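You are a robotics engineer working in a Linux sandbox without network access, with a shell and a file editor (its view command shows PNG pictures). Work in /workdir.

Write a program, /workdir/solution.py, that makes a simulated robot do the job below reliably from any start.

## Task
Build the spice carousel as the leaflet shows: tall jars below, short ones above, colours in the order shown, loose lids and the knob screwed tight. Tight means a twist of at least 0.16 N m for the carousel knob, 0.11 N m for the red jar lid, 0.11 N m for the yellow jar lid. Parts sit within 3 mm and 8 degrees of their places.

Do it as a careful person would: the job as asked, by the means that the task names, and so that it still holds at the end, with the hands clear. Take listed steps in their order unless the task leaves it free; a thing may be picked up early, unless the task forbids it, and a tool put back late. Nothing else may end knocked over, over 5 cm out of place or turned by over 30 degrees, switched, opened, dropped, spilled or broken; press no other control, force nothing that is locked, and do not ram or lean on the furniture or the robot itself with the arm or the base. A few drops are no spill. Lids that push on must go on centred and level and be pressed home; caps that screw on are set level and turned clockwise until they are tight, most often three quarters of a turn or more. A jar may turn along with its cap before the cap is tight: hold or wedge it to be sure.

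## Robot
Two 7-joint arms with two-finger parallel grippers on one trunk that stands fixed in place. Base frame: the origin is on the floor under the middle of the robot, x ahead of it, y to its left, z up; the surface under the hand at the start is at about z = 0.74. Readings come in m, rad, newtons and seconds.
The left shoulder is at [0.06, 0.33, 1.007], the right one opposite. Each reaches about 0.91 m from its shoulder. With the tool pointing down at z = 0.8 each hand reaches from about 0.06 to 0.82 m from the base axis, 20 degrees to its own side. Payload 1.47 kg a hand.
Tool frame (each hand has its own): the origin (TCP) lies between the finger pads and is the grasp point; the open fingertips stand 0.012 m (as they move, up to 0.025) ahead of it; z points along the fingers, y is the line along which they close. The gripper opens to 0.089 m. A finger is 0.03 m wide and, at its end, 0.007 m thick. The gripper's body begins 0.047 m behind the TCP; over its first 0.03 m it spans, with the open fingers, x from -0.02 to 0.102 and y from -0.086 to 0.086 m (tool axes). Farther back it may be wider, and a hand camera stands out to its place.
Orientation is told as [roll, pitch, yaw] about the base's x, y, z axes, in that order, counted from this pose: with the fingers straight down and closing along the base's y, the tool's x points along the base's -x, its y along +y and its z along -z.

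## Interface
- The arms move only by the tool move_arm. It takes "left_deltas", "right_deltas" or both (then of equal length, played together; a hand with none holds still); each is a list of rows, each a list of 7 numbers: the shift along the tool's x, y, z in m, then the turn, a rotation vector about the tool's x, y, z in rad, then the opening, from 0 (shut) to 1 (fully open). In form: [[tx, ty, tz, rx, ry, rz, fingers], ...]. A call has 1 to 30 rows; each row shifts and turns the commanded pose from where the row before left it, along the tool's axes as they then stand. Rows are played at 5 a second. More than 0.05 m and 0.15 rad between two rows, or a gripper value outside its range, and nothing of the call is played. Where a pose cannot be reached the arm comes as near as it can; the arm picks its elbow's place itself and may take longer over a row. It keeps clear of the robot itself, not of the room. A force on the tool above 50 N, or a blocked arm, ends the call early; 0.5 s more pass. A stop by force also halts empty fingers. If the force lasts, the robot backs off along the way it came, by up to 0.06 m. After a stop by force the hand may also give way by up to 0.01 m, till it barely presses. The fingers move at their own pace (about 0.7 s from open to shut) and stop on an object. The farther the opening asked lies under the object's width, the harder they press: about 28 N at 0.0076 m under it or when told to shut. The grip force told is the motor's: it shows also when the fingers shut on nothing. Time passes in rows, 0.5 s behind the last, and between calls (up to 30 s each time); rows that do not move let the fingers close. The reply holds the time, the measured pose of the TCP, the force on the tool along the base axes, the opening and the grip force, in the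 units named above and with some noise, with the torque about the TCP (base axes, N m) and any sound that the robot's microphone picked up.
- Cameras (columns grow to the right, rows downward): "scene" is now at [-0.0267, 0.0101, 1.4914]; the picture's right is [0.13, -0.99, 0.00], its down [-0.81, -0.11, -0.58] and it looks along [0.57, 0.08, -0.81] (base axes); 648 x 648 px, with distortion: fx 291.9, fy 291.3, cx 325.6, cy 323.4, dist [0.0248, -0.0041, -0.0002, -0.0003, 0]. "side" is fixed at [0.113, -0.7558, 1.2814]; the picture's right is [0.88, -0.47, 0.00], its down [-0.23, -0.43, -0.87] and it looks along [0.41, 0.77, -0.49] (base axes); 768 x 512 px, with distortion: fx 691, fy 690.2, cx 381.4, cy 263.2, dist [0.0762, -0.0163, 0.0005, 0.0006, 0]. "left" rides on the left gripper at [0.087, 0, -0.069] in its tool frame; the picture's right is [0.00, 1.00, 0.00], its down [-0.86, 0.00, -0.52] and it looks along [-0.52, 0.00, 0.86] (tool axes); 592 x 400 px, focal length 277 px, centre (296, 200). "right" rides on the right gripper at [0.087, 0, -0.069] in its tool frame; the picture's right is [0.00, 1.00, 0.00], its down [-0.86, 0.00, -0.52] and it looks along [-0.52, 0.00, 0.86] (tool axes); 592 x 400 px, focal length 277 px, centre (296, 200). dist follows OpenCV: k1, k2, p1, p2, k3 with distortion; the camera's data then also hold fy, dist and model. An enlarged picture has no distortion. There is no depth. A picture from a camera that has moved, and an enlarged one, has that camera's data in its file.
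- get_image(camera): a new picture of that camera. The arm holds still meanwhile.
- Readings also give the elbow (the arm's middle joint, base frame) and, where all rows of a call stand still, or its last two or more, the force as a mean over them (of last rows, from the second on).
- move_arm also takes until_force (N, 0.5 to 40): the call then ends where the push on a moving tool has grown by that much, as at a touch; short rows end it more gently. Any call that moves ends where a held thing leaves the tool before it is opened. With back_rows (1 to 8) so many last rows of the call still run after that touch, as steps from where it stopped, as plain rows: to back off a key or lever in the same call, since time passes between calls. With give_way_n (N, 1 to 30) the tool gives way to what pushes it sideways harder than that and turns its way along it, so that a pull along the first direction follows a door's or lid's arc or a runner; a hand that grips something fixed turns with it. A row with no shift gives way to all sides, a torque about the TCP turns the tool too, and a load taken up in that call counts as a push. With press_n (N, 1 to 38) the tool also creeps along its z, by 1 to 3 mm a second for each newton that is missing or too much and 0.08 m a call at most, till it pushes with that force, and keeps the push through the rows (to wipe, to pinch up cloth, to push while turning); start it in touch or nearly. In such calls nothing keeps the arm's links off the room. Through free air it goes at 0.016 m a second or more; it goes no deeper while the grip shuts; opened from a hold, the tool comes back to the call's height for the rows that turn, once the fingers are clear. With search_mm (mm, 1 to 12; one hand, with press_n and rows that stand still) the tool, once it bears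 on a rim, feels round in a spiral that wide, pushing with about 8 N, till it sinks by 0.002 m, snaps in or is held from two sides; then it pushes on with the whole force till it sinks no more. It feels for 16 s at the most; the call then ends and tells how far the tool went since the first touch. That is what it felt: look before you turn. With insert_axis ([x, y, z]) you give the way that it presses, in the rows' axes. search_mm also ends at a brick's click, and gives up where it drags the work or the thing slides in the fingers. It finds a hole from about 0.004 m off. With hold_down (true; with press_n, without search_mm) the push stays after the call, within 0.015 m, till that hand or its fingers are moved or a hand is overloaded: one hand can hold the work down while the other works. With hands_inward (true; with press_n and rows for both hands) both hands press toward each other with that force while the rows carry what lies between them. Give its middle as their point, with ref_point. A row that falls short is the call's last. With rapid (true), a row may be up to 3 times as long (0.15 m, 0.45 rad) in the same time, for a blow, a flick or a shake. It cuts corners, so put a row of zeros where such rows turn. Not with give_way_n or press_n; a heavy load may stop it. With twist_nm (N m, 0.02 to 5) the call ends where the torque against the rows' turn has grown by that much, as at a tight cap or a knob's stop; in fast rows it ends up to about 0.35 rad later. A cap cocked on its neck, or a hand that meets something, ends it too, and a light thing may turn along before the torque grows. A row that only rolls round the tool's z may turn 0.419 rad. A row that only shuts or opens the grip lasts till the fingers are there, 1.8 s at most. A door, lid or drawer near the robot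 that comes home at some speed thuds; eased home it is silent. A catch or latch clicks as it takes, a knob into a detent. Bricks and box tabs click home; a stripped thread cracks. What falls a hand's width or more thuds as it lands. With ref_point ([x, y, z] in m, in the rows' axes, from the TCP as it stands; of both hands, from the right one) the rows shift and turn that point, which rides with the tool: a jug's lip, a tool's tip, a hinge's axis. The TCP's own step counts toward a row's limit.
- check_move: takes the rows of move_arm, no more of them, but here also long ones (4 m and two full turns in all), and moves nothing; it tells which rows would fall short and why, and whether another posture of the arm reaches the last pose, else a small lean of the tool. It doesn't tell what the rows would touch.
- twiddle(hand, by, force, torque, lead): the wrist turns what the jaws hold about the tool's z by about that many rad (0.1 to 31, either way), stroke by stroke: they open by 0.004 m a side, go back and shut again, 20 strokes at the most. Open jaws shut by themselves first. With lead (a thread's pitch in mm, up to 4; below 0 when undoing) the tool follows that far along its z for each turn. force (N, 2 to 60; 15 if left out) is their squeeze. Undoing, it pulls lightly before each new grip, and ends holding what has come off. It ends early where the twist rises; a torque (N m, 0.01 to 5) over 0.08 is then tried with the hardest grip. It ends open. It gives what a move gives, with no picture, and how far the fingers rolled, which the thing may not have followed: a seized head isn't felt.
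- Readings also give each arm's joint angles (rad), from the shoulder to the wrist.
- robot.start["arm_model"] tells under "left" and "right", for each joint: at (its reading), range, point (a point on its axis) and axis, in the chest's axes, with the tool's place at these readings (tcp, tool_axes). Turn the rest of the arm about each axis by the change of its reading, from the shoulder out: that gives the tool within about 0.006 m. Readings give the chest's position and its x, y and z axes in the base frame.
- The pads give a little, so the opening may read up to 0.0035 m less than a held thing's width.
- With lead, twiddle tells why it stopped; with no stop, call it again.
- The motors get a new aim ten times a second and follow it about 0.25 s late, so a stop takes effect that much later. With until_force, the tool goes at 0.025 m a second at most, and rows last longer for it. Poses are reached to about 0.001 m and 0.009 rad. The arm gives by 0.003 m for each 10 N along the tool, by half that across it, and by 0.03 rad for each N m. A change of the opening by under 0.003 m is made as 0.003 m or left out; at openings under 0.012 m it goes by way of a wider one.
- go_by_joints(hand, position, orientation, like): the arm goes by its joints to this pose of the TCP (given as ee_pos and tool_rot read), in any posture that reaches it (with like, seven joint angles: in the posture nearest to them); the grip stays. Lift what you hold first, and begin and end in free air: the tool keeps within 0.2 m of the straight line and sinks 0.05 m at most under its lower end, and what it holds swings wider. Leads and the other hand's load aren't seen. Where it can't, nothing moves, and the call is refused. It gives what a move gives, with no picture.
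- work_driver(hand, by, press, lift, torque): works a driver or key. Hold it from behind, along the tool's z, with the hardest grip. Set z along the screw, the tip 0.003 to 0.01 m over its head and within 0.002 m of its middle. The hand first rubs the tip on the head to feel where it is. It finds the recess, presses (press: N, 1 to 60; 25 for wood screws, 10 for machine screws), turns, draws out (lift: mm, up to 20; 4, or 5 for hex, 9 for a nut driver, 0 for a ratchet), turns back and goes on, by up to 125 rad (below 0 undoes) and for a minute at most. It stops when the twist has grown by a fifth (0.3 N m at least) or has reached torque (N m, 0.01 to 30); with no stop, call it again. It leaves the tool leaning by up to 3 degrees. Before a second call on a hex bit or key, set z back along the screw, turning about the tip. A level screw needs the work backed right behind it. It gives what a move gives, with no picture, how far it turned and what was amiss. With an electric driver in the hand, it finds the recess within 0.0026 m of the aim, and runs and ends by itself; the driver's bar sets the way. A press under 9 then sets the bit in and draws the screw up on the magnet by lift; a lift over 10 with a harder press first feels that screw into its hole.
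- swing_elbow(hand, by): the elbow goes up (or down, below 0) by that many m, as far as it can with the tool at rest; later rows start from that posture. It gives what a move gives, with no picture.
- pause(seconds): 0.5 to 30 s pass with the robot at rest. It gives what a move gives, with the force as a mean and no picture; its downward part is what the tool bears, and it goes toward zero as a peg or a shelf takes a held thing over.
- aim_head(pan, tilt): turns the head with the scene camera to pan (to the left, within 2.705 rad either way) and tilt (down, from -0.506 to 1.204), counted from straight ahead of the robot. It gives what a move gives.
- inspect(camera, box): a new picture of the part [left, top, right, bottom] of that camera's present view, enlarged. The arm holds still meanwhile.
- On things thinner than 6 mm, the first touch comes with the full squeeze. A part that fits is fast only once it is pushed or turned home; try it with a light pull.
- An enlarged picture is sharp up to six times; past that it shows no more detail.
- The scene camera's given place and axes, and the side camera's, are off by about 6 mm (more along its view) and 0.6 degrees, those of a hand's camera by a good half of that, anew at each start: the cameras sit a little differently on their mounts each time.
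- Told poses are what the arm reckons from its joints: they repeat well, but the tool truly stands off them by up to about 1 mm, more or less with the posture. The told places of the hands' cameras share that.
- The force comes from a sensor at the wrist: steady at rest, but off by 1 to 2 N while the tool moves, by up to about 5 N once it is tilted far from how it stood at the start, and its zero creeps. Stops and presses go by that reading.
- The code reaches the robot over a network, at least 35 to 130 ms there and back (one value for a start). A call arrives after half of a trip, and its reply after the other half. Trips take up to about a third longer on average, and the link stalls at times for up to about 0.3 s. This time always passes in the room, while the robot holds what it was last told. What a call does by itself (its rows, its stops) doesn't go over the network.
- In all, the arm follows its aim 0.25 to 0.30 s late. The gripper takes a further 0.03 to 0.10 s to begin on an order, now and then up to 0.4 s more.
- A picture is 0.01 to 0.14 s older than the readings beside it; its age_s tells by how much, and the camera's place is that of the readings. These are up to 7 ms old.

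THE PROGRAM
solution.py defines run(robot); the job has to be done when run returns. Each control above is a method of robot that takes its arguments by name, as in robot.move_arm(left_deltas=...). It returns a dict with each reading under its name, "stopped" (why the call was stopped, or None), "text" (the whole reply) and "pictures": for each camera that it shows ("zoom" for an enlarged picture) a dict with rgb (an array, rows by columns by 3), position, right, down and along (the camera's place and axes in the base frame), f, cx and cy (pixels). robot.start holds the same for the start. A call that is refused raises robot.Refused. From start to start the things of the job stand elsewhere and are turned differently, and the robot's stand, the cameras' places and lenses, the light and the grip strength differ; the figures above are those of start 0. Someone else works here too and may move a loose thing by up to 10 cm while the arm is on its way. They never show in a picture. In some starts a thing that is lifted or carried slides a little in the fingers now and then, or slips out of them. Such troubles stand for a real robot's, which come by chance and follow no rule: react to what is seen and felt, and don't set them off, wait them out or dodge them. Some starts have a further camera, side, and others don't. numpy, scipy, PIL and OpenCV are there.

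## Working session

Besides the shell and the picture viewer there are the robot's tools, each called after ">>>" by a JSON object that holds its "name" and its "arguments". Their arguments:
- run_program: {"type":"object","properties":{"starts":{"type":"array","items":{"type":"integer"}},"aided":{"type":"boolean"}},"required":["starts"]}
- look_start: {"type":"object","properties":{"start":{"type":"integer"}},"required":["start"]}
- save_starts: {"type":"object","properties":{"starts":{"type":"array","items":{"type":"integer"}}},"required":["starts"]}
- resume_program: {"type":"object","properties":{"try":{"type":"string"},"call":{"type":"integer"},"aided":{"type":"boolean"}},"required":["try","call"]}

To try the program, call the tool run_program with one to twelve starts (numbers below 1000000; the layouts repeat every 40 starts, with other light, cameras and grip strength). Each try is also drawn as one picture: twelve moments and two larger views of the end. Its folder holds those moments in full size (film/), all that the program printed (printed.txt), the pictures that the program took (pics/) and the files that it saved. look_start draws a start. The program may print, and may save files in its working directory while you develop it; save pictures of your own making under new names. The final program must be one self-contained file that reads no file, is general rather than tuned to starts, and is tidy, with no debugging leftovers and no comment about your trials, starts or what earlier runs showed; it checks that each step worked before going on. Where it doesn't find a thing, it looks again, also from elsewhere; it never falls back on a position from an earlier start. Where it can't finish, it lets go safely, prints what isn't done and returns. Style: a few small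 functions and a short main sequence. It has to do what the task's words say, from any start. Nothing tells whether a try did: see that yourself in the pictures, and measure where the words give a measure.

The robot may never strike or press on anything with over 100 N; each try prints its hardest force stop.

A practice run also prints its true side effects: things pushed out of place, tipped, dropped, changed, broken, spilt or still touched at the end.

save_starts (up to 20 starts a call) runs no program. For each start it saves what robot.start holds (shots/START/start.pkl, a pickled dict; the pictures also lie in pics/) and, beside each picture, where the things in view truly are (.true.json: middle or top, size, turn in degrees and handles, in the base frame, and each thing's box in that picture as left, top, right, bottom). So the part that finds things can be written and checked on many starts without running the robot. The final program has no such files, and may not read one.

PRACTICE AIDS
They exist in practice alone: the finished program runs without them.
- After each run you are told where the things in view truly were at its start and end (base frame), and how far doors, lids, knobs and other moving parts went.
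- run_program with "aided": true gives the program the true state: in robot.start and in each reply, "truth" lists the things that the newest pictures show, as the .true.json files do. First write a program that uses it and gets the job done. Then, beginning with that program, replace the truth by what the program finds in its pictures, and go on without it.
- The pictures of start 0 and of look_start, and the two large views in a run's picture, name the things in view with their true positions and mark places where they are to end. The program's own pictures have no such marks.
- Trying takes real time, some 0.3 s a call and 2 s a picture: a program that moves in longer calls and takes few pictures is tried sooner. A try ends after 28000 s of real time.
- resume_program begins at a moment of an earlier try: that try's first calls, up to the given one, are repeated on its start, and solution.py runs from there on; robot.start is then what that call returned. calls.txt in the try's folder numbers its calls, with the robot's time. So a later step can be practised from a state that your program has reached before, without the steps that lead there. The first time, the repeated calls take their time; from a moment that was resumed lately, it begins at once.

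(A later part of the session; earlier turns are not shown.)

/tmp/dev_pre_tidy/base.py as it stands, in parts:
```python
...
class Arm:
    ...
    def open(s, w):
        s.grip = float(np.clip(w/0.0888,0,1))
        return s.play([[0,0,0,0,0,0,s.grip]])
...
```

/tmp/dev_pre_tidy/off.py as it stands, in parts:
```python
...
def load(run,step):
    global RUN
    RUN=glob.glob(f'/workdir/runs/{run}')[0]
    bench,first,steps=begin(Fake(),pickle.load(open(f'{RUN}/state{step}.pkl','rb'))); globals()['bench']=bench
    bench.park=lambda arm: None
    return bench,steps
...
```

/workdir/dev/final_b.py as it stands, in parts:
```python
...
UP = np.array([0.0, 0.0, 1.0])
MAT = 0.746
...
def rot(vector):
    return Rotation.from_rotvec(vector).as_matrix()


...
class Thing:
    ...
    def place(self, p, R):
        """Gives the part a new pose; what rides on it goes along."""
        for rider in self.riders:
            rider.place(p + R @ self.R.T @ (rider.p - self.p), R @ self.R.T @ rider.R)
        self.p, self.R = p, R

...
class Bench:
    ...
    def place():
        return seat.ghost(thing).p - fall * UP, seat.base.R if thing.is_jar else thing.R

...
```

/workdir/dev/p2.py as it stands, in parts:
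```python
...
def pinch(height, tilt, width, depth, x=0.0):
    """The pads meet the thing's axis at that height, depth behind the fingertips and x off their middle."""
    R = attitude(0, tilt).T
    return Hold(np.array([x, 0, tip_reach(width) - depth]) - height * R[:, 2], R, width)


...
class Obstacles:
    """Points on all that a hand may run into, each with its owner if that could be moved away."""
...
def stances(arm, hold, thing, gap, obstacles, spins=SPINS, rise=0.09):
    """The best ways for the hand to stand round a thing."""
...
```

View /workdir/runs/066_start170/film.png

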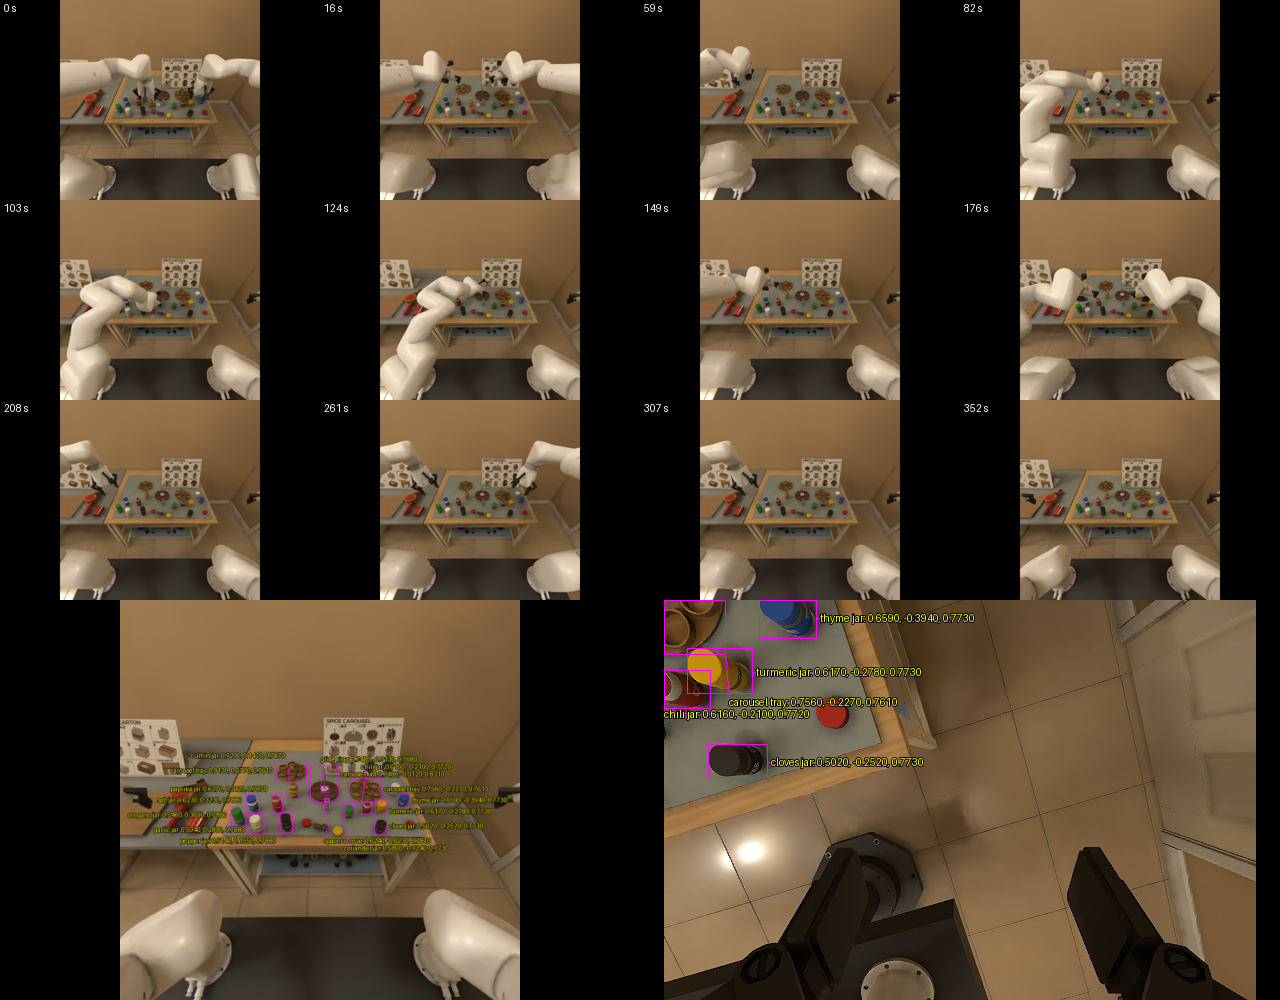

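```bash
cd /workdir/dev; sed -n 230,468p p3.py
```

```text
        part.place(before, R @ rot(turn * UP))
        share = fit([part], views, STANDING if part is bench.foot else BUILT_IN, others)[0]
        fits.append((share - 0.05 * bool(turn), part.p, part.R))
        if share > 0.8 * bench.typical:
            break
    share, *pose = max(fits, key=lambda f: f[0])
    part.place(*pose)
    higher, ray = part.p[2] - before[2], np.mean([unit(part.at(0.04) - view.p) for view in views], 0)
    shift = -higher * ray * 6 * ray[2] / (6 * ray[2] ** 2 + 1)       # a picture tells least along its line of sight
    part.place(np.r_[(part.p + shift)[:2], before[2]], part.R)
    log("   refit", part, round(share / bench.typical, 2), ((part.p - before)[:2] * 1000).round(1), round(higher * 1000, 1), part.p, part.R[:2, 2].round(3), round(bearing(part.R[:, 0]), 3))  #D
    if share < 0.45 * bench.typical:
        raise Trouble(f"the {part} isn't where it should be")
    return higher


def check_carousel(bench, views, jar=None, held=None):
    """Measures the top tray with its jars, or the foot before there is one, and then the one jar."""
    refit(bench, bench.top, views, held)
    for part in bench.built:
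        if not part.is_jar:
            part.place(part.p + (bench.top.at(0.02) - part.at(0.02)) * [1, 1, 0], part.R)
    if jar and jar.is_jar:
        refit(bench, jar, views, held)


def slide_in_hand(bench, arm, view):
    """Measures how far the held thing lies from where it was gripped."""
    if arm.gap < arm.hold.width - 0.005:
        raise Trouble(f"the {arm.load} has slipped out of the hand")
    expected, was_down = arm.hold.carried(arm.load, arm.pose), arm.pose[1] @ -arm.origin[1][2]
    starts = [(0, -UP)] + [(sag, down) for sag in (0.005, 0.01, 0.015) for down in (-UP, was_down)]
    fits = [(fit([held := expected.moved(expected.p + sag * down, expected.R)], [view], IN_HAND)[0] - 6 * sag, held.p)
            for sag, down in starts]
    share, place = max(fits, key=lambda f: f[0])
    log("   in hand", round(share / bench.typical, 2), ((place - expected.p) * 1000).round(1), arm.gap)  #D
    if share < 0.35 * bench.typical:
        raise Trouble(f"the {arm.load} has turned in the hand")
    return place - expected.p


# ---------------------------------------------------------------- choosing how

def ways(bench, thing, seat):
    """Ways to take a thing and set it on a seat, best first. Those that were tried in vain count as worse."""
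    ghost, found = seat.ghost(thing), []
    rise = seat.entry + (0.085 if thing.is_jar else 0.025)
    here, there = bench.obstacles(fixed=[thing]), bench.obstacles(without=[thing])
    for (rank, hold), arm in product(enumerate(HOLDS[thing.kind][:seat.holds]), bench.arms):
        key = arm, hold, *np.rint(np.r_[thing.p, ghost.p] / 0.03)
        if bench.tried[key] < 1 and (takes := stances(arm, hold, thing, hold.width + 0.013, here)):
            extra = 0.04 * rank + 0.3 * np.linalg.norm(thing.p - arm.shoulder) + 0.05 * arm.is_parked + bench.tried[key]
            for take, put in product(takes, stances(arm, hold, ghost, hold.width + 0.006, there, rise=rise)):
                twist = 0.05 * abs(arm.roll(take.pose) - arm.roll(put.pose))
                found.append(Way(take.cost + put.cost + extra + twist, key, arm, hold, take, put))
    return sorted(found, key=lambda way: way.cost)


def free_spots(bench, thing, keep_clear):
    """Places on the mat for a thing to wait, the roomiest and handiest first."""
    others = np.vstack([t.skin[::3] for t in bench.things if t is not thing] + [bench.leaflet[::19], *keep_clear])
    others, radius, scored, spots = others[others[:, 2] < MAT + 0.1, :2], thing.shape.r.max(), [], []
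    for spot in np.mgrid[0.36:0.86:0.02, -0.4:0.5:0.02].reshape(2, -1).T:
        free = np.linalg.norm(others - spot, axis=1).min() - radius
        on_mat = cv2.pointPolygonTest(bench.area, tuple(spot), True) > radius - 0.01
        if free > 0.015 and on_mat and np.linalg.norm(spot - bench.foot.p[:2]) > 0.125 + radius:
            scored.append((min(free, 0.05) - 0.08 * np.linalg.norm(spot - [0.5, 0.3 * thing.p[1]]), spot))
    for _, spot in sorted(scored, key=lambda s: -s[0]):
        if all(np.linalg.norm(spot - s) > 0.05 for s in spots) and np.linalg.norm(spot - thing.p[:2]) > 0.03:
            spots.append(spot)
    return spots[:12]


def leads_on(bench, thing, ghost, seat):
    """Whether a thing that waited as ghost could go on from there to its seat, or at least be stood up."""
    bench.loose[bench.loose.index(thing)] = ghost
    upright = Seat(ghost.moved(np.r_[ghost.middle[:2], MAT]))
    options = ways(bench, ghost, seat) or ghost.tilt > 0.5 and ways(bench, ghost, upright)
    bench.loose[bench.loose.index(ghost)] = thing
    return bool(options)


def set_aside(bench, thing, seat=None, keep_clear=(), depth=0):
    """Moves a thing, or what hems it in, to a free spot, from which it can go on to seat if that is given."""
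    poses = [resting(thing, 0, 0)]
    if thing.tilt > 0.5:
        poses += [resting(thing, 1.47 if thing.kind == "knob" else 1.57, yaw) for yaw in (np.pi, 2.4, -2.4, 1.6, -1.6)]
    for crowded, pose, spot in product((False, True), poses, free_spots(bench, thing, keep_clear)):
        stop = Seat(pose.moved(pose.p + np.r_[spot - pose.middle[:2], 0], pose.R))
        if any(stop.base.holds(t.skin, 0.01).any() for t in bench.things if t is not thing):
            continue
        options = [w for w in ways(bench, thing, stop)
                   if not w.put.blockers and (crowded and depth < 2 or not w.take.blockers)]
        if options and (seat is None or leads_on(bench, thing, stop.base, seat)):
            way = options[0]
            log("set aside", thing, thing.middle, "->", stop.base.middle, round(stop.base.tilt, 1), *way.take.blockers)  #D
            if way.take.blockers:
                return set_aside(bench, way.take.blockers[0], None, [hand_skin(way.take.pose, OPEN), *keep_clear], depth + 1)
            return carry(bench, thing, stop, way)
    raise Trouble(f"no way to move the {thing}")


def prepare(bench, thing, seat):
    """Makes a way from the thing to its seat, setting it or other things aside where need be."""
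    for _ in range(8):
        if thing.is_jar and thing.tilt > 0.01 or not (options := ways(bench, thing, seat)):
            set_aside(bench, thing, seat)
        elif blockers := options[0].take.blockers + options[0].put.blockers:
            set_aside(bench, blockers[0], None, [hand_skin(s.pose, OPEN) for s in (options[0].take, options[0].put)])
        else:
            return options[0]
    raise Trouble(f"no way to bring the {thing}")


# ---------------------------------------------------------------- handling

def hover(bench, arm, pose, height=0.05):
    """Brings the open hand over a pose, with the other one out of the way, and takes a picture."""
    bench.park(bench.partner(arm))
    arm.opening = OPEN
    bench.approach(arm, bench.clear_above(arm, raised(pose, height)))
    return arm.look()


def straddle(arm, thing, pose, opening):
    """Comes straight down round a thing."""
    arm.opening = min(opening, OPEN)
    arm.settle_at((np.r_[pose[0][:2], arm.pose[0][2]], pose[1]), 0.001)
    if arm.touch(pose) and arm.pose[0][2] > pose[0][2] + 0.003:
        raise Trouble(f"the hand met something on its way down to the {thing}")
    arm.settle_at(pose)


def lookout(bench, arm, seat, pose):
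    """The pose over a seat from which the hand sees it past what it holds."""
    aside = 0.045 * level(bearing(pose[0] - arm.shoulder) + arm.side * 2.0)
    return bench.clear_above(arm, shifted(raised(pose, seat.entry), aside * (seat.base in bench.built)))


def can_carry(bench, thing, seat, way, stops=()):
    """Whether the arm, as it stands over the thing, can take it by these stops all the way to its seat."""
    arm, stops = copy(way.arm), [way.arm.pose, *stops]
    arm.load, arm.hold, arm.opening = thing, way.hold, way.hold.width
    for end in (lookout(bench, arm, seat, way.put.pose), raised(way.put.pose, seat.entry)):
        stops += [*bench.route(arm, stops[-1], end), end]
    return arm.reaches(stops[1:] + [way.put.pose])


def draw_out(bench, arm, thing):
    """Slides a gripped thing out from under the edge of the trays."""
    nearest = min((thing.skin - bench.foot.p) * [1, 1, 0], key=np.linalg.norm)
    if thing.is_down and bench.top is not bench.foot and (under := 0.093 - np.linalg.norm(nearest)) > 0:
        arm.go(shifted(arm.pose, under * unit(nearest) + 0.001 * UP))


def take(bench, thing, seat, way):
    """Takes the thing up after a close look, from three sides if it doesn't stand upright or was missed before."""
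    arm, hold, bench.plan = way.arm, way.hold, way.key
    log("take", thing, thing.middle, arm.name, "hold", HOLDS[thing.kind].index(hold), "head", round(heading_of(way.take.pose[1]), 2), round(heading_of(way.put.pose[1]), 2), "cost", round(way.take.cost, 2), round(way.put.cost, 2))  #D
    heading, plain = bearing(thing.p - arm.shoulder), thing.tilt < 0.01 and not thing.was_missed
    sides = [(thing.middle + 0.1 * level(heading + side), attitude(heading, 0.55)) for side in (-2.2, 2.2) if not plain]
    views = [hover(bench, arm, pose, 0.1) for pose in sides if arm.slack(raised(pose, 0.1)) > 0.01]
    views.append(hover(bench, arm, way.take.pose))
    if not confirm(bench, thing, views) or plain and (thing.tilt > 0.01 or strayed(bench, views[-1])):
        bench.tried[way.key] += 0.4
        bench.plan, thing.was_missed = None, True
        resurvey(bench)
        raise Replan
    spins = hold.spin(thing, way.take.pose) + np.array([0, -0.13, 0.13])
    obstacles = bench.obstacles(fixed=[thing])
    found = [s for s in stances(arm, hold, thing, hold.width + 0.011, obstacles, spins) if not s.blockers]
    insist(found and can_carry(bench, thing, seat, way, [found[0].pose]))
    straddle(arm, thing, found[0].pose, hold.width + 0.012)
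    arm.grip(hold.width)
    p, R = arm.origin = arm.pose
    arm.load, arm.hold = thing, Hold((thing.p - p) @ R * [1, 0, 1] + hold.p * [0, 1, 0], R.T @ thing.R, hold.width)
    draw_out(bench, arm, thing)
    arm.go(bench.clear_above(arm, raised(arm.pose, 0.03)))
    insist(can_carry(bench, thing, seat, way))


def lower(bench, arm, seat, planned):
    """Leads the held thing down on to its seat after a close look, and leaves the fingers shut."""
    thing, gripped = arm.load, arm.hold
    for missed in range(4):
        bench.travel(arm, lookout(bench, arm, seat, arm.hold.like(seat.ghost(thing), planned)))
        view, arm.hold = arm.look(), gripped
        slide = slide_in_hand(bench, arm, view)
        sideways = (missed % 2 or thing.tilt > 0.5) and np.linalg.norm(slide[:2]) > 0.0015
        sag = max(-slide[2], 0) * (missed % 2 or slide[2] < -0.003)
        arm.hold = Hold(gripped.p + np.r_[slide[:2] * sideways, -sag] @ arm.pose[1], gripped.R, gripped.width)
        if seat.base in bench.built and seat.base is not bench.foot:
            check_carousel(bench, [view], seat.base, arm.hold.carried(thing, arm.pose))
        pose = arm.hold.like(seat.ghost(thing), planned)
        bench.travel(arm, raised(pose, seat.entry), 0.0004)
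        for force in (7, 12, 12):
            arm.touch(raised(pose, -0.0015 - sag), force)
            log("   lowered", bool(arm.readings["stopped"]), (arm.pose[0] - pose[0]) * 1000, arm["ft_force"])  #D
            short = arm.pose[0][2] - pose[0][2]
            if short > seat.depth - 0.003 and seat.base is bench.foot and arm.feel_for_hole():
                pose = np.r_[arm.pose[0][:2], pose[0][2]], pose[1]
            elif thing.is_jar or not 0.003 < short < seat.depth - 0.003:
                break
        lowest = arm.pose
        if short < seat.slack:
            return
        if arm.touch(raised(pose, seat.entry + 0.01), 10):        # it has caught already
            return arm.go(lowest)
    raise Trouble(f"the {thing} doesn't go on to its seat")


def release(bench, arm):
    """Opens the fingers a little and lifts the hand clear."""
    if arm.load:
        left = arm.hold.carried(arm.load, arm.pose)
        arm.load.place(left.p, left.R)
    arm.load = None
    arm.fingers(arm.opening or arm.gap + 0.007)
    arm.go(bench.clear_above(arm, raised(arm.pose, 0.05)))
    arm.fingers(OPEN)


def carry(bench, thing, seat, way):
    """Takes the thing to a free spot."""
    take(bench, thing, seat, way)
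    lower(bench, way.arm, seat, way.put.pose)
    release(bench, way.arm)
    if not confirm(bench, thing, [way.arm.look()]):
        raise Trouble(f"the {thing} didn't stay where it was put")


def bring(bench, thing, seat):
    """Takes the thing and sets it on its seat. Returns the arm, which still holds it."""
    bench.plan = (way := prepare(bench, thing, seat)).key
    if seat.base is bench.foot:                               # what the hand will hold hides the rod
        check_carousel(bench, [hover(bench, way.arm, way.put.pose, seat.entry + 0.02)])
    take(bench, thing, seat, way)
    lower(bench, way.arm, seat, way.put.pose)
    return way.arm
```

```bash
cd /workdir/dev; sed -n 205,423p p2.py
```

```text
        return self.go(pose, expect_stop=True, until_force=force)

    def feel_for_hole(self):
        """Rubs what the hand holds round on what it bears on, till it sinks. Tells whether it did."""
        height = self.pose[0][2]
        self.play([self.pose], expect_stop=True, press_n=8, search_mm=5, insert_axis=(-self.pose[1][2]).tolist())
        log("   felt", (height - self.pose[0][2]) * 1000, self.readings["text"][-300:])  #D
        return self.pose[0][2] < height - 0.004

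    def fingers(self, opening):
        self.opening = min(opening, OPEN)
        self.play([])

    def grip(self, width):
        self.fingers(0.0)
        self.check_grip(width)

    def check_grip(self, width):
        if not -0.005 < self.gap - width < 0.0025:
            raise Trouble(f"the {self.name} hand closed to {self.gap:.4f} m, not on something {width:.4f} m wide")

    def look(self):
        picture = self.robot.get_image(camera=self.name)["pictures"][self.name]
        keep(self, view := View(picture, self.camera, *self.pose, self.gap), picture); return view  #D
        return View(picture, self.camera, *self.pose, self.gap)


# ---------------------------------------------------------------- planning

class Hold:
    """A way to have a thing in the hand: its pose (p, R) in the tool frame, and its width between the pads."""

    def __init__(self, p, R, width):
        self.p, self.R, self.width = p, R, width

    def tool(self, thing, spin):
        """The tool's pose for a thing that stands so, the hand being turned round the thing's axis by spin."""
        R = thing.R @ rot(spin * UP) @ self.R.T
        return thing.p - R @ self.p, R

    def spin(self, thing, pose):
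        return bearing((thing.R.T @ pose[1] @ self.R)[:, 0])

    def like(self, thing, pose):
        """The tool's pose for the thing that is most like the one given."""
        return self.tool(thing, self.spin(thing, pose))

    def carried(self, thing, pose):
        return thing.moved(pose[0] + pose[1] @ self.p, pose[1] @ self.R)


def pinch(height, tilt, width, depth, x=0.0):
    """The pads meet the thing's axis at that height, depth behind the fingertips and x off their middle."""
    R = attitude(0, tilt).T
    return Hold(np.array([x, 0, tip_reach(width) - depth]) - height * R[:, 2], R, width)


def end_holds(length, depth):
    """The pads meet the two ends of a lying thing."""
    return [Hold(np.array([0, -end * length / 2, tip_reach(length) - depth]), rot([-end * np.pi / 2, 0, 0]), length)
            for end in (1, -1)]


def leaning_holds(heights, width, depth, x=0.0):
    """The pads meet the sides of a lying thing, with the hand leaning out over its top or over its bottom."""
    return [pinch(height, np.sign(lean) * (abs(lean) + slant), width, depth, -x * np.sign(lean))
            for lean in (0.95, -0.45) for height, slant in zip(heights, (-np.pi / 2, np.pi / 2))]


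def jar_holds(height, lid=0.0):
    return ([pinch(height - 0.016, tilt, 0.042, 0.008, 0.007) for tilt in (0.35, 0.55, 0.15, 0.75)]
            + [pinch(height - 0.016, tilt, 0.042, 0.008) for tilt in (-0.75, -1.0, 1.0)]
            + [pinch(0.55 * height, tilt, 0.042, 0.007) for tilt in (0.8, -0.8, 1.57, -1.57)]
            + leaning_holds((height - 0.02, 0.012), 0.042, 0.006) + end_holds(height + lid, 0.006))


HOLDS = {
    "ring": [pinch(0.0047, 0.66, 0.040, 0.003, -0.012), pinch(0.004, 0.0, 0.040, 0.0025)],
    "tray": [pinch(0.020, 0.66, 0.025, 0.003, -0.012)],
    "sleeve": [pinch(0.060, tilt, 0.0224, 0.003, -0.012) for tilt in (0.66, 0.9)]
    + [pinch(0.06, 0.0, 0.0224, 0.008), pinch(0.055, 0.8, 0.0224, 0.0), pinch(0.035, 1.57, 0.0224, 0.006)]
    + leaning_holds((0.06, 0.01), 0.0224, 0.004, 0.008) + end_holds(0.07, 0.0),
    "lid": [pinch(0.0105, tilt, 0.043, 0.004, x / 1000)
            for tilt, x in ((0.0, 0), (0.15, 0), (0.3, -3), (0.5, -6), (-0.25, 3), (-0.45, 6), (0.98, -9))],
    "knob": [pinch(0.0475, tilt, 0.033, 0.007) for tilt in (0.78, 0.55, 0.3, 1.47, -1.47)]
    + end_holds(0.06, 0.004) + [pinch(0.0475, -0.62, 0.033, 0.005, -0.004), pinch(0.008, 2.4, 0.024, 0.004, -0.008)],
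    "tall": jar_holds(0.082, 0.002), "open tall": jar_holds(0.082),
    "short": jar_holds(0.052, 0.002), "open short": jar_holds(0.052),
}
STEADYING = {"tall": [pinch(0.034, tilt, 0.042, 0.007) for tilt in (-0.9, -1.0)],
             "short": [pinch(0.029, -1.57, 0.042, 0.006)]}
SPINS = np.arange(24) * np.pi / 12
ROOM_NEEDED = np.array([1.5, 1.5, 3, 3, 4, 4, 8, 6, 4, 2, 10]) / 1000     # by each box of the hand
ROOM_IN_FLIGHT = np.maximum(2 * ROOM_NEEDED, 0.014)
SLIDE = 0.032                                                             # under a load, which may slide in the fingers


def room(pose, gap, points, needed=ROOM_NEEDED):
    """How far each point is from the hand, in multiples of the room that is needed there (3 at most)."""
    q, boxes = (points - pose[0]) @ pose[1], hand_boxes(gap)
    q[:, 1] = abs(q[:, 1])
    near = (abs(q[:, 0] - 0.02) < 0.115) & (q[:, 1] < 0.105) & (q[:, 2] < 0.04)
    d = np.maximum(boxes[:, None, 0::2] - q[near], q[near] - boxes[:, None, 1::2])
    result = np.full(len(points), 3.0)
    result[near] = np.minimum((np.linalg.norm(np.maximum(d, 0), axis=2) / needed[:, None]).min(0), 3)
    return result


def hand_skin(pose, gap):
    """Points along the edges of the hand's boxes."""
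    corners = box_corners(hand_boxes(gap))
    edges = [corners[:, i] * t + corners[:, i | bit] * (1 - t)
             for bit in (1, 2, 4) for i in range(8) if not i & bit for t in np.linspace(0, 1, 7)]
    return pose[0] + np.vstack(edges) @ pose[1].T


class Obstacles:
    """Points on all that a hand may run into, each with its owner if that could be moved away."""

    def __init__(self, fixed, loose):
        self.loose = list(loose)
        pieces = [fixed] + [t.skin for t in self.loose]
        self.points, self.owners = np.vstack(pieces), np.repeat(np.arange(len(pieces)) - 1, [len(p) for p in pieces])

    def wrist_room(self, arm, pose):
        wrist = arm.wrist(pose)
        return (cdist([wrist], self.points)[0] - 0.055) / 0.01 if wrist[2] < 1.0 else np.array(3.0)

    def judge(self, arm, poses, gap, ground=MAT):
        """The cost of coming to the first pose by way of the others (infinite if it can't be) and what is in the way."""
        strain = arm.strain(poses[0])
        rooms, corners = np.full(len(self.points), 3.0), box_corners(hand_boxes(gap))
        for pose in poses:
            heights = (pose[0][2] + corners @ pose[1][2]).min(1).reshape(2, -1) - ground
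            too_low = heights[:, :2].min() < 0 or heights[:, 2:].min() < 0.007 or arm.wrist(pose)[2] < ground + 0.07
            if strain == np.inf or too_low:
                return np.inf, []
            rooms = np.minimum(rooms, np.minimum(room(pose, gap, self.points), self.wrist_room(arm, pose)))
        owners = np.unique(self.owners[rooms < 1])
        if -1 in owners:
            return np.inf, []
        blockers, least = [self.loose[i] for i in owners], rooms[~np.isin(self.owners, owners)].min()
        return strain + 0.3 * (3 - least) + sum(5 if t.kind == "tray" else 1.5 for t in blockers), blockers

    def passable(self, poses, gap, arm):
        """Whether the hand and what it carries pass all with room to spare."""
        for pose in poses:
            if room(pose, gap, self.points, ROOM_IN_FLIGHT).min() < 1 or self.wrist_room(arm, pose).min() < 1:
                return False
            if arm.load:
                skin = arm.hold.carried(arm.load, pose).skin
                centre = (skin.min(0) + skin.max(0))[:2] / 2
                radius = np.linalg.norm(skin[:, :2] - centre, axis=1).max() + 0.015
                under = np.linalg.norm(self.points[:, :2] - centre, axis=1) < radius
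                if skin[:, 2].min() < self.points[under, 2].max(initial=MAT - SLIDE + 0.015) + SLIDE:
                    return False
        return True


class Seat:
    """Where a thing is to go: offset from a base part, in that part's axes, and by depth below the mouth of the fit.

    A thing that stops less than slack above it counts as seated."""

    def __init__(self, base, offset=(0, 0, 0), depth=0.009, slack=0.006, holds=None):
        self.base, self.offset, self.holds = base, np.array(offset, float), holds
        self.depth, self.entry, self.slack = depth, depth + 0.007, min(slack, depth - 0.003)

    def ghost(self, thing):
        return thing.moved(self.base.p + self.base.R @ self.offset, self.base.R)


Stance = namedtuple("Stance", "cost pose blockers")
Way = namedtuple("Way", "cost key arm hold take put")
Crew = namedtuple("Crew", "cost key turn turner hold start sweep holder steady blockers")


def stances(arm, hold, thing, gap, obstacles, spins=SPINS, rise=0.09):
    """The best ways for the hand to stand round a thing."""
    found, ground = [], min(MAT, thing.skin[:, 2].min()) - 0.0002
    for spin in spins:
        pose = hold.tool(thing, spin)
        if pose[1][2, 2] < -0.4 and abs(pose[1][2, 1]) < 0.3 and arm.slack(raised(pose, rise)) > 0.004:
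            cost, blockers = obstacles.judge(arm, [raised(pose, h) for h in (0, 0.025, 0.05, 0.075, 0.1)], gap, ground)
            found += [Stance(cost + 2 * abs(pose[1][2, 1]), pose, blockers)] * int(cost < np.inf)
    return sorted(found, key=lambda s: s.cost)[:3]


def best_stroke(costs, steps):
    """Of the costs at all SPINS, the run of one of these lengths that is best: its cost, upper end and sweep."""
    options = [(np.max([np.roll(costs, k) for k in range(n + 1)], 0) + 0.8 / n, n) for n in steps]
    worst, n = min(options, key=lambda option: option[0].min())
    return worst.min(), worst.argmin(), n * SPINS[1]


def crews(arms, tray, jar, lid, obstacles, tried):
    """Ways for one hand to steady a jar in its pocket while the other turns the lid, the tray being turned first."""
    outward, found = bearing(jar.p - tray.p), []
    neighbours = np.vstack([t.skin for t in tray.riders if t is not jar])
    rod = np.r_[tray.p[:2], 0] + np.arange(0.85, 0.92, 0.004)[:, None] * UP
    for grip, off, hold in product(STEADYING[jar.kind], (0, -0.2, 0.2), HOLDS["lid"][:4]):
        steady = grip.tool(jar, outward + off - bearing(jar.R[:, 0]))
        poses, other_hand = [hold.tool(lid, spin) for spin in SPINS], hand_skin(steady, 0.042)
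        rooms = np.array([min(room(pose, 0.048, other_hand, np.maximum(ROOM_NEEDED * 0.8, 0.004)).min(),
                              room(pose, 0.048, rod, ROOM_NEEDED + 0.004).min()) for pose in poses])
        crowding = np.where(rooms < 1, np.inf, 1 / np.maximum(rooms, 1)) + 0.3 * (3 - room(steady, 0.05, neighbours).min())
        for side, (turner, holder) in product(np.arange(-5, 6) * np.pi / 12, (arms, arms[::-1])):
            turn = wrap(np.pi + side - outward)
            turned, held = [swung(pose, tray.p, turn) for pose in poses], swung(steady, tray.p, turn)
            strains = [c if c == np.inf else c + turner.strain(raised(pose, 0.02)) for c, pose in zip(crowding, turned)]
            cost, k, sweep = best_stroke(np.array(strains), (1, 2, 3, 4))
            if cost < np.inf:
                more, blockers = obstacles.judge(holder, [backed_off(held, d) for d in (0, 0.02, 0.04, 0.07, 0.11)], 0.06)
                askew = abs(wrap(holder.roll(held) - np.pi)) * abs(held[1][2, 0])
                ends = turned[k], turned[k - round(sweep / SPINS[1])]
                apart = min(cdist(holder.bones(held), turner.bones(end)).min() for end in ends)
                cost += more + askew ** 2 + 30 * max(0.15 - apart, 0) + tried[key := (jar.kind, turner, side)]
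                found.append(Crew(cost, key, turn, turner, hold, turned[k], sweep, holder, held, blockers))
    return sorted((crew for crew in found if crew.cost < np.inf), key=lambda crew: crew.cost)
```

```bash
cd /workdir/dev; sed -n 1,125p p2.py; grep -n '"tray"' p1.py; sed -n '/^class Shape/,/^class Thing/p' p1.py | head -70; cat cov.py | head -60
```

```text
# ---------------------------------------------------------------- the arms

OPEN = 0.0888
TOOL_AT_ZERO = np.diag([-1.0, 1.0, -1.0])


class Trouble(Exception):
    """A step didn't go as planned."""


class Replan(Exception):
    """Nothing is amiss, but the step has to be planned anew."""


def attitude(heading, tilt):
    """The camera stands towards heading; the fingers lean that way by tilt (camera up), or away (camera low)."""
    return rot(heading * UP) @ rot([0, -tilt, 0]) @ np.diag([1.0, -1.0, -1.0])


def heading_of(R):
    return bearing(-R[:, 1]) - np.pi / 2


def shifted(pose, by):
    return pose[0] + by, pose[1]


def raised(pose, height):
    return shifted(pose, height * UP)


def at_least(pose, height):
    return raised(pose, max(height - pose[0][2], 0))


def backed_off(pose, distance):
    return shifted(pose, -distance * pose[1][:, 2])


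def swung(pose, centre, angle):
    """The pose turned about the vertical through centre."""
    return centre + rot(angle * UP) @ (pose[0] - centre), rot(angle * UP) @ pose[1]


def arc(pose, centre, angle, rise=0.0, step=0.08):
    return [raised(swung(pose, centre, angle * t), rise * t) for t in np.linspace(0, 1, int(abs(angle) / step) + 2)[1:]]


def line(start, end, turn=None, split=1):
    """Poses from start to end, split to a row. The heading changes by turn, or else the short way round."""
    (p0, R0), (p1, R1) = start, end
    turn = wrap(heading_of(R1) - heading_of(R0)) if turn is None else turn
    rest = Rotation.from_matrix(R0.T @ rot(-turn * UP) @ R1).as_rotvec()
    count = int(max(np.linalg.norm(p1 - p0) / 0.035, (abs(turn) + np.linalg.norm(rest)) / 0.14) + 1) * split
    return [(p0 + t * (p1 - p0), rot(t * turn * UP) @ R0 @ rot(t * rest)) for t in np.linspace(0, 1, count + 1)[1:]]


def through(stops):
    return [pose for a, b in zip(stops, stops[1:]) for pose in line(a, b)]


class Arm:
    """One arm with its gripper and camera. Poses are pairs (TCP, tool axes)."""

    def __init__(self, robot, readings, name):
        self.robot, self.readings, self.name = robot, readings, name
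        self.side = 1 if name == "left" else -1
        self.shoulder = np.array([0.06, 0.33 * self.side, 1.007])
        self.rest = np.array([0.36, 0.54 * self.side, 1.07]), attitude(0.3 * self.side, 0.4)
        self.camera, self.opening = Camera(), OPEN
        self.load = self.hold = self.origin = None

    def __getitem__(self, reading):
        return np.array(self.readings[f"{self.name}_{reading}"])

    @property
    def pose(self):
        return self["ee_pos"], Rotation.from_euler("xyz", self["tool_rot"]).as_matrix() @ TOOL_AT_ZERO

    @property
    def gap(self):
        return float(self["opening"])

    @property
    def is_parked(self):
        return np.linalg.norm(self.pose[0] - self.rest[0]) < 0.02

    def twist(self, centre):
        """The torque on the hand about the vertical through centre. Its zero changes with the hand's pose."""
        return (self["torque"] + np.cross(self.pose[0] - centre, self["ft_force"]))[2]

    def roll(self, pose):
        """The heading of a pose against the direction from the shoulder: about the angle of the last joint."""
        return wrap(heading_of(pose[1]) - bearing(pose[0] - self.shoulder))

    def wrist(self, pose):
        """About the middle of the wrist, which stands off the tool's axis towards a point under the shoulder."""
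        on_axis = pose[0] - 0.2467 * pose[1][:, 2]
        towards = self.shoulder - 0.3 * (1 + pose[1][2, 2]) * UP - on_axis
        return on_axis + 0.076 * unit(towards - (towards @ pose[1][:, 2]) * pose[1][:, 2])

    def elbow(self, wrist):
        """Where the elbow is when it stands as high as it goes."""
        way, reach = unit(wrist - self.shoulder), min(np.linalg.norm(wrist - self.shoulder), 0.648)
        along = (reach ** 2 + 0.2977 ** 2 - 0.3512 ** 2) / (2 * reach)
        return self.shoulder + along * way + np.sqrt(0.2977 ** 2 - along ** 2) * unit(UP - way[2] * way)

    def posture(self, pose):
        """Roughly the joint angles for a pose, with the elbow high and the forearm untwisted."""
        elbow = self.elbow(wrist := self.wrist(pose))
        azimuth = bearing(wrist - self.shoulder)
        links = elbow - self.shoulder, wrist - elbow, pose[1][:, 2]
        upper, fore, tool = (np.arctan2(link @ level(azimuth), link[2]) for link in links)
        upper, fore = upper - 0.177, fore + 0.223
        angles = -self.side * azimuth, upper, 0, fore - upper, 0, tool % (2 * np.pi) - fore, self.side * self.roll(pose)
        return [float(angle) for angle in angles]

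    def bones(self, pose):
        """Points along the forearm and the wrist."""
        joints = [self.elbow(wrist := self.wrist(pose)), wrist, backed_off(pose, 0.2467)[0], backed_off(pose, 0.13)[0]]
        return np.vstack([np.linspace(a, b, n) for a, b, n in zip(joints, joints[1:], (12, 4, 5))])

    @property
    def skin(self):
        """Points on the hand and the forearm as they stand."""
87:    "tray": Shape([(85, 0), (85, 5), (12.5, 5), (12.5, 30)], [(85, 0), (85, 5), (12.5, 30), (4.2, 30)], [(25, 5.2)],
270:    sigma = np.concatenate([freedom + (t.kind == "tray") * np.r_[0, 0, 0, 0, 0, 0.3] for t in things]
385:    return [resting(Thing(kind), 0, yaw) for yaw in np.arange(8 if kind == "tray" else 1) * np.pi / 24]
458:        things = [t for kind, count in (("foot", 1), ("tray", 2), ("tall", 3), ("short", 4), ("ring", 1))
class Shape:
    """A turned part, in mm as (radius, height): its profile, the circles on it that show, and its coloured ones."""

    def __init__(self, profile, rims, paint, pockets=()):
        self.r, self.z = np.array(profile, float).T / 1000
        self.height = self.z[-1]
        rims = [(0, *c) for c in rims] + [(POCKET_CIRCLE * level(k * np.pi / 3), *c) for c in pockets for k in range(6)]
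        self.rims, self.tangents = np.hstack([self.circle(c, r / 1000, z / 1000) for c, r, z in rims])
        self.paint = np.vstack([self.circle(0, r / 1000, z / 1000)[0] for r, z in paint])
        self.walls = np.array([(np.interp(z, self.z[i:i + 2], self.r[i:i + 2]), z, dr / dz)
                               for i, (dr, dz) in enumerate(zip(np.diff(self.r), np.diff(self.z))) if abs(dr) < 2 * dz
                               for z in np.arange(self.z[i] + 0.0015, self.z[i + 1] - 0.001, 0.003)])
        steps = np.r_[0, np.cumsum(np.hypot(np.diff(self.r), np.diff(self.z)))]
        along = np.unique(np.r_[steps, np.arange(0, steps[-1], 0.009)])
        skin = [*zip(np.interp(along, steps, self.r), np.interp(along, steps, self.z)), (self.r[-1] / 2, self.height)]
        self.skin = np.vstack([self.circle(0, r, z)[0][::2] for r, z in skin] + [self.rims[::3]])

    @staticmethod
    def circle(centre, r, z):
        a = np.linspace(0, 2 * np.pi, 12 + int(r * 900), endpoint=False)
        return np.array([centre + r * level(a) + z * UP, level(a + np.pi / 2)])

    def outline(self, eye):
        """Points and tangents of the rims, and of the silhouette as seen from eye."""
        r, z, slope = self.walls.T
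        cosine = (r + slope * (eye[2] - z)) / max(np.hypot(*eye[:2]), 1e-6)
        r, z, slope, cosine = (np.tile(v[abs(cosine) < 1], 2)[:, None] for v in (r, z, slope, cosine))
        out = level(bearing(eye) + np.arccos(cosine[:, 0]) * np.repeat([1, -1], len(r) // 2))
        return np.vstack([self.rims, r * out + z * UP]), np.vstack([self.tangents, unit(slope * out + UP)])


def jar_shape(height, label, lidded):
    rims = [(21, z) for z in (0.5, *label)]
    band = [(21.2, z) for z in np.linspace(label[0] + 2, label[1] - 2, 4)]
    if lidded:
        return Shape([(21, 0), (21, height - 12), (21.5, height - 12), (21.5, height + 2)],
                     rims + [(21.5, height - 11.5), (21.5, height + 1.6)], band + [(12, height + 2.2), (21.7, height - 5)])
    return Shape([(21, 0), (21, height - 14), (18, height - 12), (18, height)],
                 rims + [(21, height - 14), (18, height - 12), (18, height), (15.8, height)], band)


SHAPES = {
    "foot": Shape([(75, 0), (75, 12), (20, 18), (4, 18), (4, 169), (3.1, 171)], [(75, 0), (75, 12), (3.5, 171)], [(50, 16)]),
    "tray": Shape([(85, 0), (85, 5), (12.5, 5), (12.5, 30)], [(85, 0), (85, 5), (12.5, 30), (4.2, 30)], [(25, 5.2)],
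                  pockets=[(22.3, 14), (25.5, 14)]),
    "ring": Shape([(20, 0), (20, 8)], [(20, 8), (20, 0), (4.2, 7.5)], [(10, 8.2), (15, 8.2)]),
    "sleeve": Shape([(11.2, 0), (11.2, 70)], [(11.2, 70), (11.2, 0), (4.3, 69), (4.3, 1)], [(11.4, 35), (8, 70.2)]),
    "knob": Shape([(12, 0), (12, 15), (8.5, 36), (16.5, 41), (16.5, 54), (11, 60)],
                  [(12, 0), (16.5, 41), (16.5, 54), (11, 60)], [(12.2, 8), (16.7, 47), (6, 60.2)]),
    "lid": Shape([(21.5, 0), (21.5, 14)], [(21.5, 0), (21.5, 13.6)], [(8, 14.2), (15, 14.2), (21.7, 7)]),
    "tall": jar_shape(82, (16.5, 52.5), True), "open tall": jar_shape(82, (16.5, 52.5), False),
    "short": jar_shape(52, (11, 34), True), "open short": jar_shape(52, (11, 34), False),
}


class Thing:
import sys,io,contextlib,time
from multiprocessing import Pool
exec(open('off.py').read())
def log(*a): pass
MOVES=[]
def carry(bench,thing,seat,way):
    g=seat.ghost(thing); MOVES.append((str(thing),way.arm.name,HOLDS[thing.kind].index(way.hold))); thing.place(g.p,g.R)
runs=sorted(os.path.basename(r) for r in glob.glob('/workdir/runs/062_*'))
def one(a):
    what,seed=a; rng=np.random.default_rng(seed); MOVES.clear()
    step={'tall':7,'sleeve':14,'short':20,'lid':22,'knob':26}[what]
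    bench,steps=load(runs[seed%12],step)
    thing=[t for t in bench.loose if t.kind.endswith(what)][0]
    for _ in range(100):
        az=np.pi+rng.uniform(-1.7,1.7); yaw=rng.uniform(-np.pi,np.pi); extra=rng.choice([0.001,0.001,0.01,0.025])
        g=resting(thing,0 if what=='lid' or STAND else 1.47 if what=='knob' else 1.57,yaw)
        for r in np.arange(0.08,0.2,0.001):
            h=g.moved(g.p+np.r_[(bench.foot.p+r*level(az)-g.middle)[:2],0],g.R)
            if not any(t.holds(h.skin,extra).any() or h.holds(t.skin,extra).any() for t in bench.built): break
        if not any(t.holds(h.skin,0.001).any() for t in bench.loose if t is not thing): break
    thing.place(h.p,h.R)
    if thing.is_jar:
        seat=pocket(bench.top,thing); bench.top.place(bench.top.p,rot(turn_to_front(bench.top,seat.ghost(thing).p,thing.p[1])*UP)@bench.top.R)
    elif what=='sleeve': seat=Seat(bench.foot,0.056*UP,0.115,holds=2)
    elif what=='knob': seat=Seat(bench.foot,(0.156+0.0075)*UP,0.0075,holds=3)
    else:
        jar,=find('open short'); bench.top.place(bench.top.p,rot(turn_to_front(bench.top,jar.p,thing.p[1])*UP)@bench.top.R); seat=Seat(jar,0.043*UP,holds=4)
    t=time.time()
    if 'quick' in sys.argv:
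        here=bench.obstacles(fixed=[thing]); c=[(s.cost,i) for i,hold in enumerate(HOLDS[thing.kind]) for arm in bench.arms for s in stances(arm,hold,thing,min(hold.width+0.013,OPEN),here)[:1]]
        return what,seed,bool(c),round(float(wrap(az-np.pi)),2),round(float(wrap(yaw-az)),2),float(extra),round(float(bench.foot.p[0]),2),[(0,0,min(i for _,i in c))] if c else [],round(time.time()-t,1)
    try: prepare(bench,thing,seat); ok=True
    except Trouble as e: ok=False
    return what,seed,ok,round(float(wrap(az-np.pi)),2),round(float(wrap(yaw-az)),2),float(extra),round(float(bench.foot.p[0]),2),list(MOVES),round(time.time()-t,1)
STAND='stand' in sys.argv
if os.environ.get('X'): exec(open(os.environ['X']).read())
if __name__=='__main__':
    kinds=[k for k in sys.argv[1:] if k in ('tall','sleeve','short','lid','knob')]
    with Pool(2) as P: R=P.map(one,[(k,s) for k in kinds for s in range(int(os.environ.get('N',36)))],1)
    for k in kinds:
        r=[x for x in R if x[0]==k]; print(k,sum(x[2] for x in r),'/',len(r),'max time',max(x[-1] for x in r), Counter(x[7][0][2] for x in r if x[2] and x[7]))
        if '-v' in sys.argv:
            for x in r:
                if not x[2]: print('   ',x[1:])
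```

```bash
cd /workdir/dev; cat off.py; sed -n 125,150p p2.py; cat > r1.py <<'E'
exec(open('off.py').read())
def log(*a): pass
bench,steps=load('065_start154',2)
tray=[t for t in bench.loose if t.kind=='tray'][0]; arm=bench.arms[0]
print(tray.p,bench.foot.p, bench.area.reshape(-1,2))
for hold,name in [(pinch(h,t,0.025,d,x),(h,t,d,x)) for h,t,d,x in [(0.020,0.66,0.003,-0.012),(0.020,0.9,0.003,-0.012),(0.021,1.0,0.003,-0.012),(0.022,1.0,0.004,-0.010),(0.022,1.1,0.004,-0.010),(0.023,1.1,0.004,-0.008),(0.024,1.1,0.004,-0.008),(0.024,1.15,0.005,-0.006)]]:
    out=[]
    for yaw in (0,0.26,0.52):
        best=None
        for x in np.arange(0.8,1.0,0.005):
            tray.place(np.array([x,0.2,MAT]),rot(yaw*UP))
            s=stances(arm,hold,tray,0.038,Obstacles(tray.skin,[]))
            if s: best=x,round(s[0].cost,2)
        out.append(best)
    print(name,out)
E
python3 r1.py
```

```text
import sys,glob,pickle,os
src=''.join(open('/workdir/dev/'+f).read()+'\n\n' for f in ('p1.py','p2.py','p3.py','p4.py','tail.py'))
exec(compile(src,'sol','exec'))
class Fake:
    start={}
    class Refused(Exception): pass
    def check_move(self,**k): return {'text':'every row is in reach'}
def load(run,step):
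    global RUN
    RUN=glob.glob(f'/workdir/runs/{run}')[0]
    bench,first,steps=begin(Fake(),pickle.load(open(f'{RUN}/state{step}.pkl','rb'))); globals()['bench']=bench
    bench.park=lambda arm: None
    return bench,steps
def find(name): return [t for t in bench.things if name in str(t)]
def why(arm,pose,gap,without=()):
    q=[(str(t),round(float(room(pose,gap,t.skin).min()),2)) for t in bench.things if t not in without]+[('leaf',room(pose,gap,bench.leaflet).min()),('clutter',room(pose,gap,bench.clutter).min())]
    h=(pose[0][2]+box_corners(hand_boxes(gap))@pose[1][2]).min(1).reshape(2,-1).min(0)-MAT
    print(arm.name,'head',round(heading_of(pose[1]),2),'slack',round(arm.slack(pose),3),'roll',round(arm.roll(pose),2),'low',round(h[:2].min()*1000,1),round(h[2:].min()*1000,1),[x for x in q if x[1]<2])
def view_of(i):
    call,name,p,R,gap,pic,mount,mat=pickle.load(open(RUN+'/pics.pkl','rb'))[i]
    fs=[f for f in sorted(glob.glob(RUN+'/pics/*.png'),key=lambda f:int(os.path.basename(f).split('_')[0])) if not os.path.basename(f).startswith('000')]
    fs=fs[-len(pickle.load(open(RUN+'/pics.pkl','rb'))):]
    pic=dict(pic,rgb=cv2.imread(fs[i])[...,::-1].copy()); c=Camera(); c.mount,c.mat=mount,mat
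    v=View(pic,c,p,R,gap); v.rgb=pic['rgb']; v.file=fs[i]; return v
def draw(v,things,sc=2,mask=True):
    im=v.rgb[...,::-1].copy()
    if mask: im[cv2.morphologyEx(v.clear,cv2.MORPH_GRADIENT,np.ones((2,2)))>0]=(255,0,255)
    im=cv2.resize(im,None,fx=sc,fy=sc,interpolation=cv2.INTER_CUBIC)
    for t in things:
        P,_=t.outline(v.p,things); P=P[v.shows(P)]
        for u in (v.project(P)+0.5)*sc: cv2.circle(im,(int(u[0]),int(u[1])),0,(0,255,0),2)
    return im
        """Points on the hand and the forearm as they stand."""
        rings = self.bones(self.pose)[:, None] + 0.05 * np.vstack([np.eye(3), -np.eye(3)])
        return np.vstack([hand_skin(self.pose, self.gap), *rings])

    def slack(self, pose):
        """How much farther the arm could stretch at this pose."""
        return 0.649 - np.linalg.norm(self.wrist(pose) - self.shoulder)

    def strain(self, pose):
        """The cost of a pose for the arm alone."""
        slack, roll = self.slack(pose), abs(self.roll(pose))
        return 20 * max(0.04 - slack, 0) + 0.4 * (roll / np.pi) ** 2 if slack > 0.006 and roll < 3.0 else np.inf

    def flight(self, start, end):
        """As line, but turning the way that keeps the last joint within its range."""
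        roll = self.roll(start)
        if np.allclose(start[0], self.pose[0], atol=0.15) and abs(roll) > 2.4:
            joint = self["joint angles"][6] * self.side
            roll = joint + wrap(roll - joint)
        sweep = bearing(end[0] - self.shoulder) - bearing(start[0] - self.shoulder)
        return line(start, end, self.roll(end) - roll + sweep)

    def rows(self, poses):
        return [[*map(float, R.T @ (q - p)), *map(float, Rotation.from_matrix(R.T @ Q).as_rotvec()), self.opening / OPEN]
                for (p, R), (q, Q) in zip([self.pose, *poses], poses)]

[ 0.7862 -0.1215  0.746 ] [0.7743 0.0923 0.746 ] [[ 0.8445  0.3168]
 [ 0.7174  0.4687]
 [ 0.5456  0.5171]
 [ 0.5094 -0.0357]
 [ 0.5329 -0.2873]
 [ 0.6129 -0.2965]
 [ 0.6829 -0.2648]
 [ 0.7862 -0.1215]]
(0.02, 0.66, 0.003, -0.012) [(np.float64(0.9000000000000001), np.float64(0.61)), (np.float64(0.9000000000000001), np.float64(0.61)), (np.float64(0.9000000000000001), np.float64(0.61))]
(0.02, 0.9, 0.003, -0.012) [(np.float64(0.9300000000000002), np.float64(0.67)), (np.float64(0.9300000000000002), np.float64(0.67)), (np.float64(0.9300000000000002), np.float64(0.67))]
(0.021, 1.0, 0.003, -0.012) [(np.float64(0.9350000000000002), np.float64(0.66)), (np.float64(0.9350000000000002), np.float64(0.66)), (np.float64(0.9350000000000002), np.float64(0.67))]
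(0.022, 1.0, 0.004, -0.01) [(np.float64(0.9350000000000002), np.float64(0.67)), (np.float64(0.9350000000000002), np.float64(0.67)), (np.float64(0.9350000000000002), np.float64(0.67))]
(0.022, 1.1, 0.004, -0.01) [(np.float64(0.9350000000000002), np.float64(0.64)), (np.float64(0.9350000000000002), np.float64(0.64)), (np.float64(0.9350000000000002), np.float64(0.64))]
(0.023, 1.1, 0.004, -0.008) [(np.float64(0.9350000000000002), np.float64(0.63)), (np.float64(0.9350000000000002), np.float64(0.63)), (np.float64(0.9350000000000002), np.float64(0.63))]
(0.024, 1.1, 0.004, -0.008) [(np.float64(0.9350000000000002), np.float64(0.63)), (np.float64(0.9350000000000002), np.float64(0.63)), (np.float64(0.9350000000000002), np.float64(0.63))]
(0.024, 1.15, 0.005, -0.006) [(np.float64(0.9350000000000002), np.float64(0.66)), (np.float64(0.9350000000000002), np.float64(0.66)), (np.float64(0.9350000000000002), np.float64(0.66))]
```

```bash
cd /workdir/runs; head -c 600 066_start163/calls.txt; echo; ls 066_start163; sed -n 150,204p ../dev/p2.py
```

```text
1 0.1 s get_image
2 0.2 s get_image
3 2.9 s move_arm
4 3.0 s get_image
5 5.6 s move_arm
6 5.7 s get_image
7 8.4 s move_arm
8 8.4 s get_image
9 11.1 s move_arm
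10 11.2 s get_image
11 13.8 s move_arm
12 13.9 s get_image
13 16.4 s move_arm
14 16.4 s get_image
15 18.3 s move_arm
16 18.4 s get_image
17 20.2 s move_arm
18 20.3 s get_image
19 22.8 s move_arm
20 22.9 s get_image
21 25.3 s move_arm
22 25.4 s get_image
23 27.7 s move_arm
24 27.8 s get_image
25 30.2 s move_arm
26 30.3 s get_image
27 63.1 s go_by_joints
28 66.8 s go_by_joints
29 66.8 s check_move
30 68.5 s move_arm
31 68.6 s get_image
32 
calls.txt
film
film.png
pics
printed.txt
solution.py

    def reaches(self, stops):
        """Asks the robot whether the arm, as it stands, can go through these poses."""
        poses = through([self.pose, *stops])
        rows = self.rows([poses[k] for k in np.unique(np.linspace(0, len(poses) - 1, 30).astype(int))])
        try:
            text = self.robot.check_move(**{f"{self.name}_deltas": rows})["text"]
        except self.robot.Refused:
            log("   check refused")  #D
            return False
        if "every row is in reach" not in text: log("   check:", text[text.find("(row"):][:130])  #D
        return "every row is in reach" in text

    def swing_to(self, pose):
        """Goes to a pose by the joints, which undoes the twists that rows leave in the arm. Tells whether it could."""
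        angles = Rotation.from_matrix(pose[1] @ TOOL_AT_ZERO).as_euler("xyz")
        try:
            self.readings.update(self.robot.go_by_joints(
                hand=self.name, position=pose[0].tolist(), orientation=angles.tolist(), like=self.posture(pose)))
            note(self, self.readings, pose)  #D
        except self.robot.Refused:
            log("   swing refused", self.name, pose[0], round(heading_of(pose[1]), 2), pose[1][2])  #D
            return False
        return True

    def play(self, poses, expect_stop=False, **options):
        """Follows the poses and comes to rest. Tells whether the move was stopped."""
        rows = self.rows(poses) + [[0.0] * 6 + [self.opening / OPEN]]
        for i in range(0, len(rows), 30):
            try:
                reply = self.robot.move_arm(**{f"{self.name}_deltas": rows[i:i + 30]}, **options)
            except self.robot.Refused as refusal:
                raise Trouble(f"the {self.name} arm refused a move: {refusal}") from refusal
            self.readings.update(reply)
            note(self, reply)  #D
            if reply["stopped"] and not expect_stop:
                raise Trouble(f"the {self.name} arm was stopped: {reply['stopped']}")
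            if reply["stopped"]:
                return True
        return False

    def go(self, pose, **options):
        return self.play(line(self.pose, pose), **options)

    def settle_at(self, pose, within=0.0004):
        """Goes to a pose near by, and again while it stands off it."""
        for _ in range(3):
            if np.linalg.norm(self.pose[0] - pose[0]) < within and np.allclose(self.pose[1], pose[1], atol=15 * within):
                return
            self.go(pose)
        if np.linalg.norm(self.pose[0] - pose[0]) > 0.003:
            raise Trouble(f"the {self.name} arm falls short")

    def touch(self, pose, force=7):
        """Goes slowly towards a pose. Tells whether it met something."""
```

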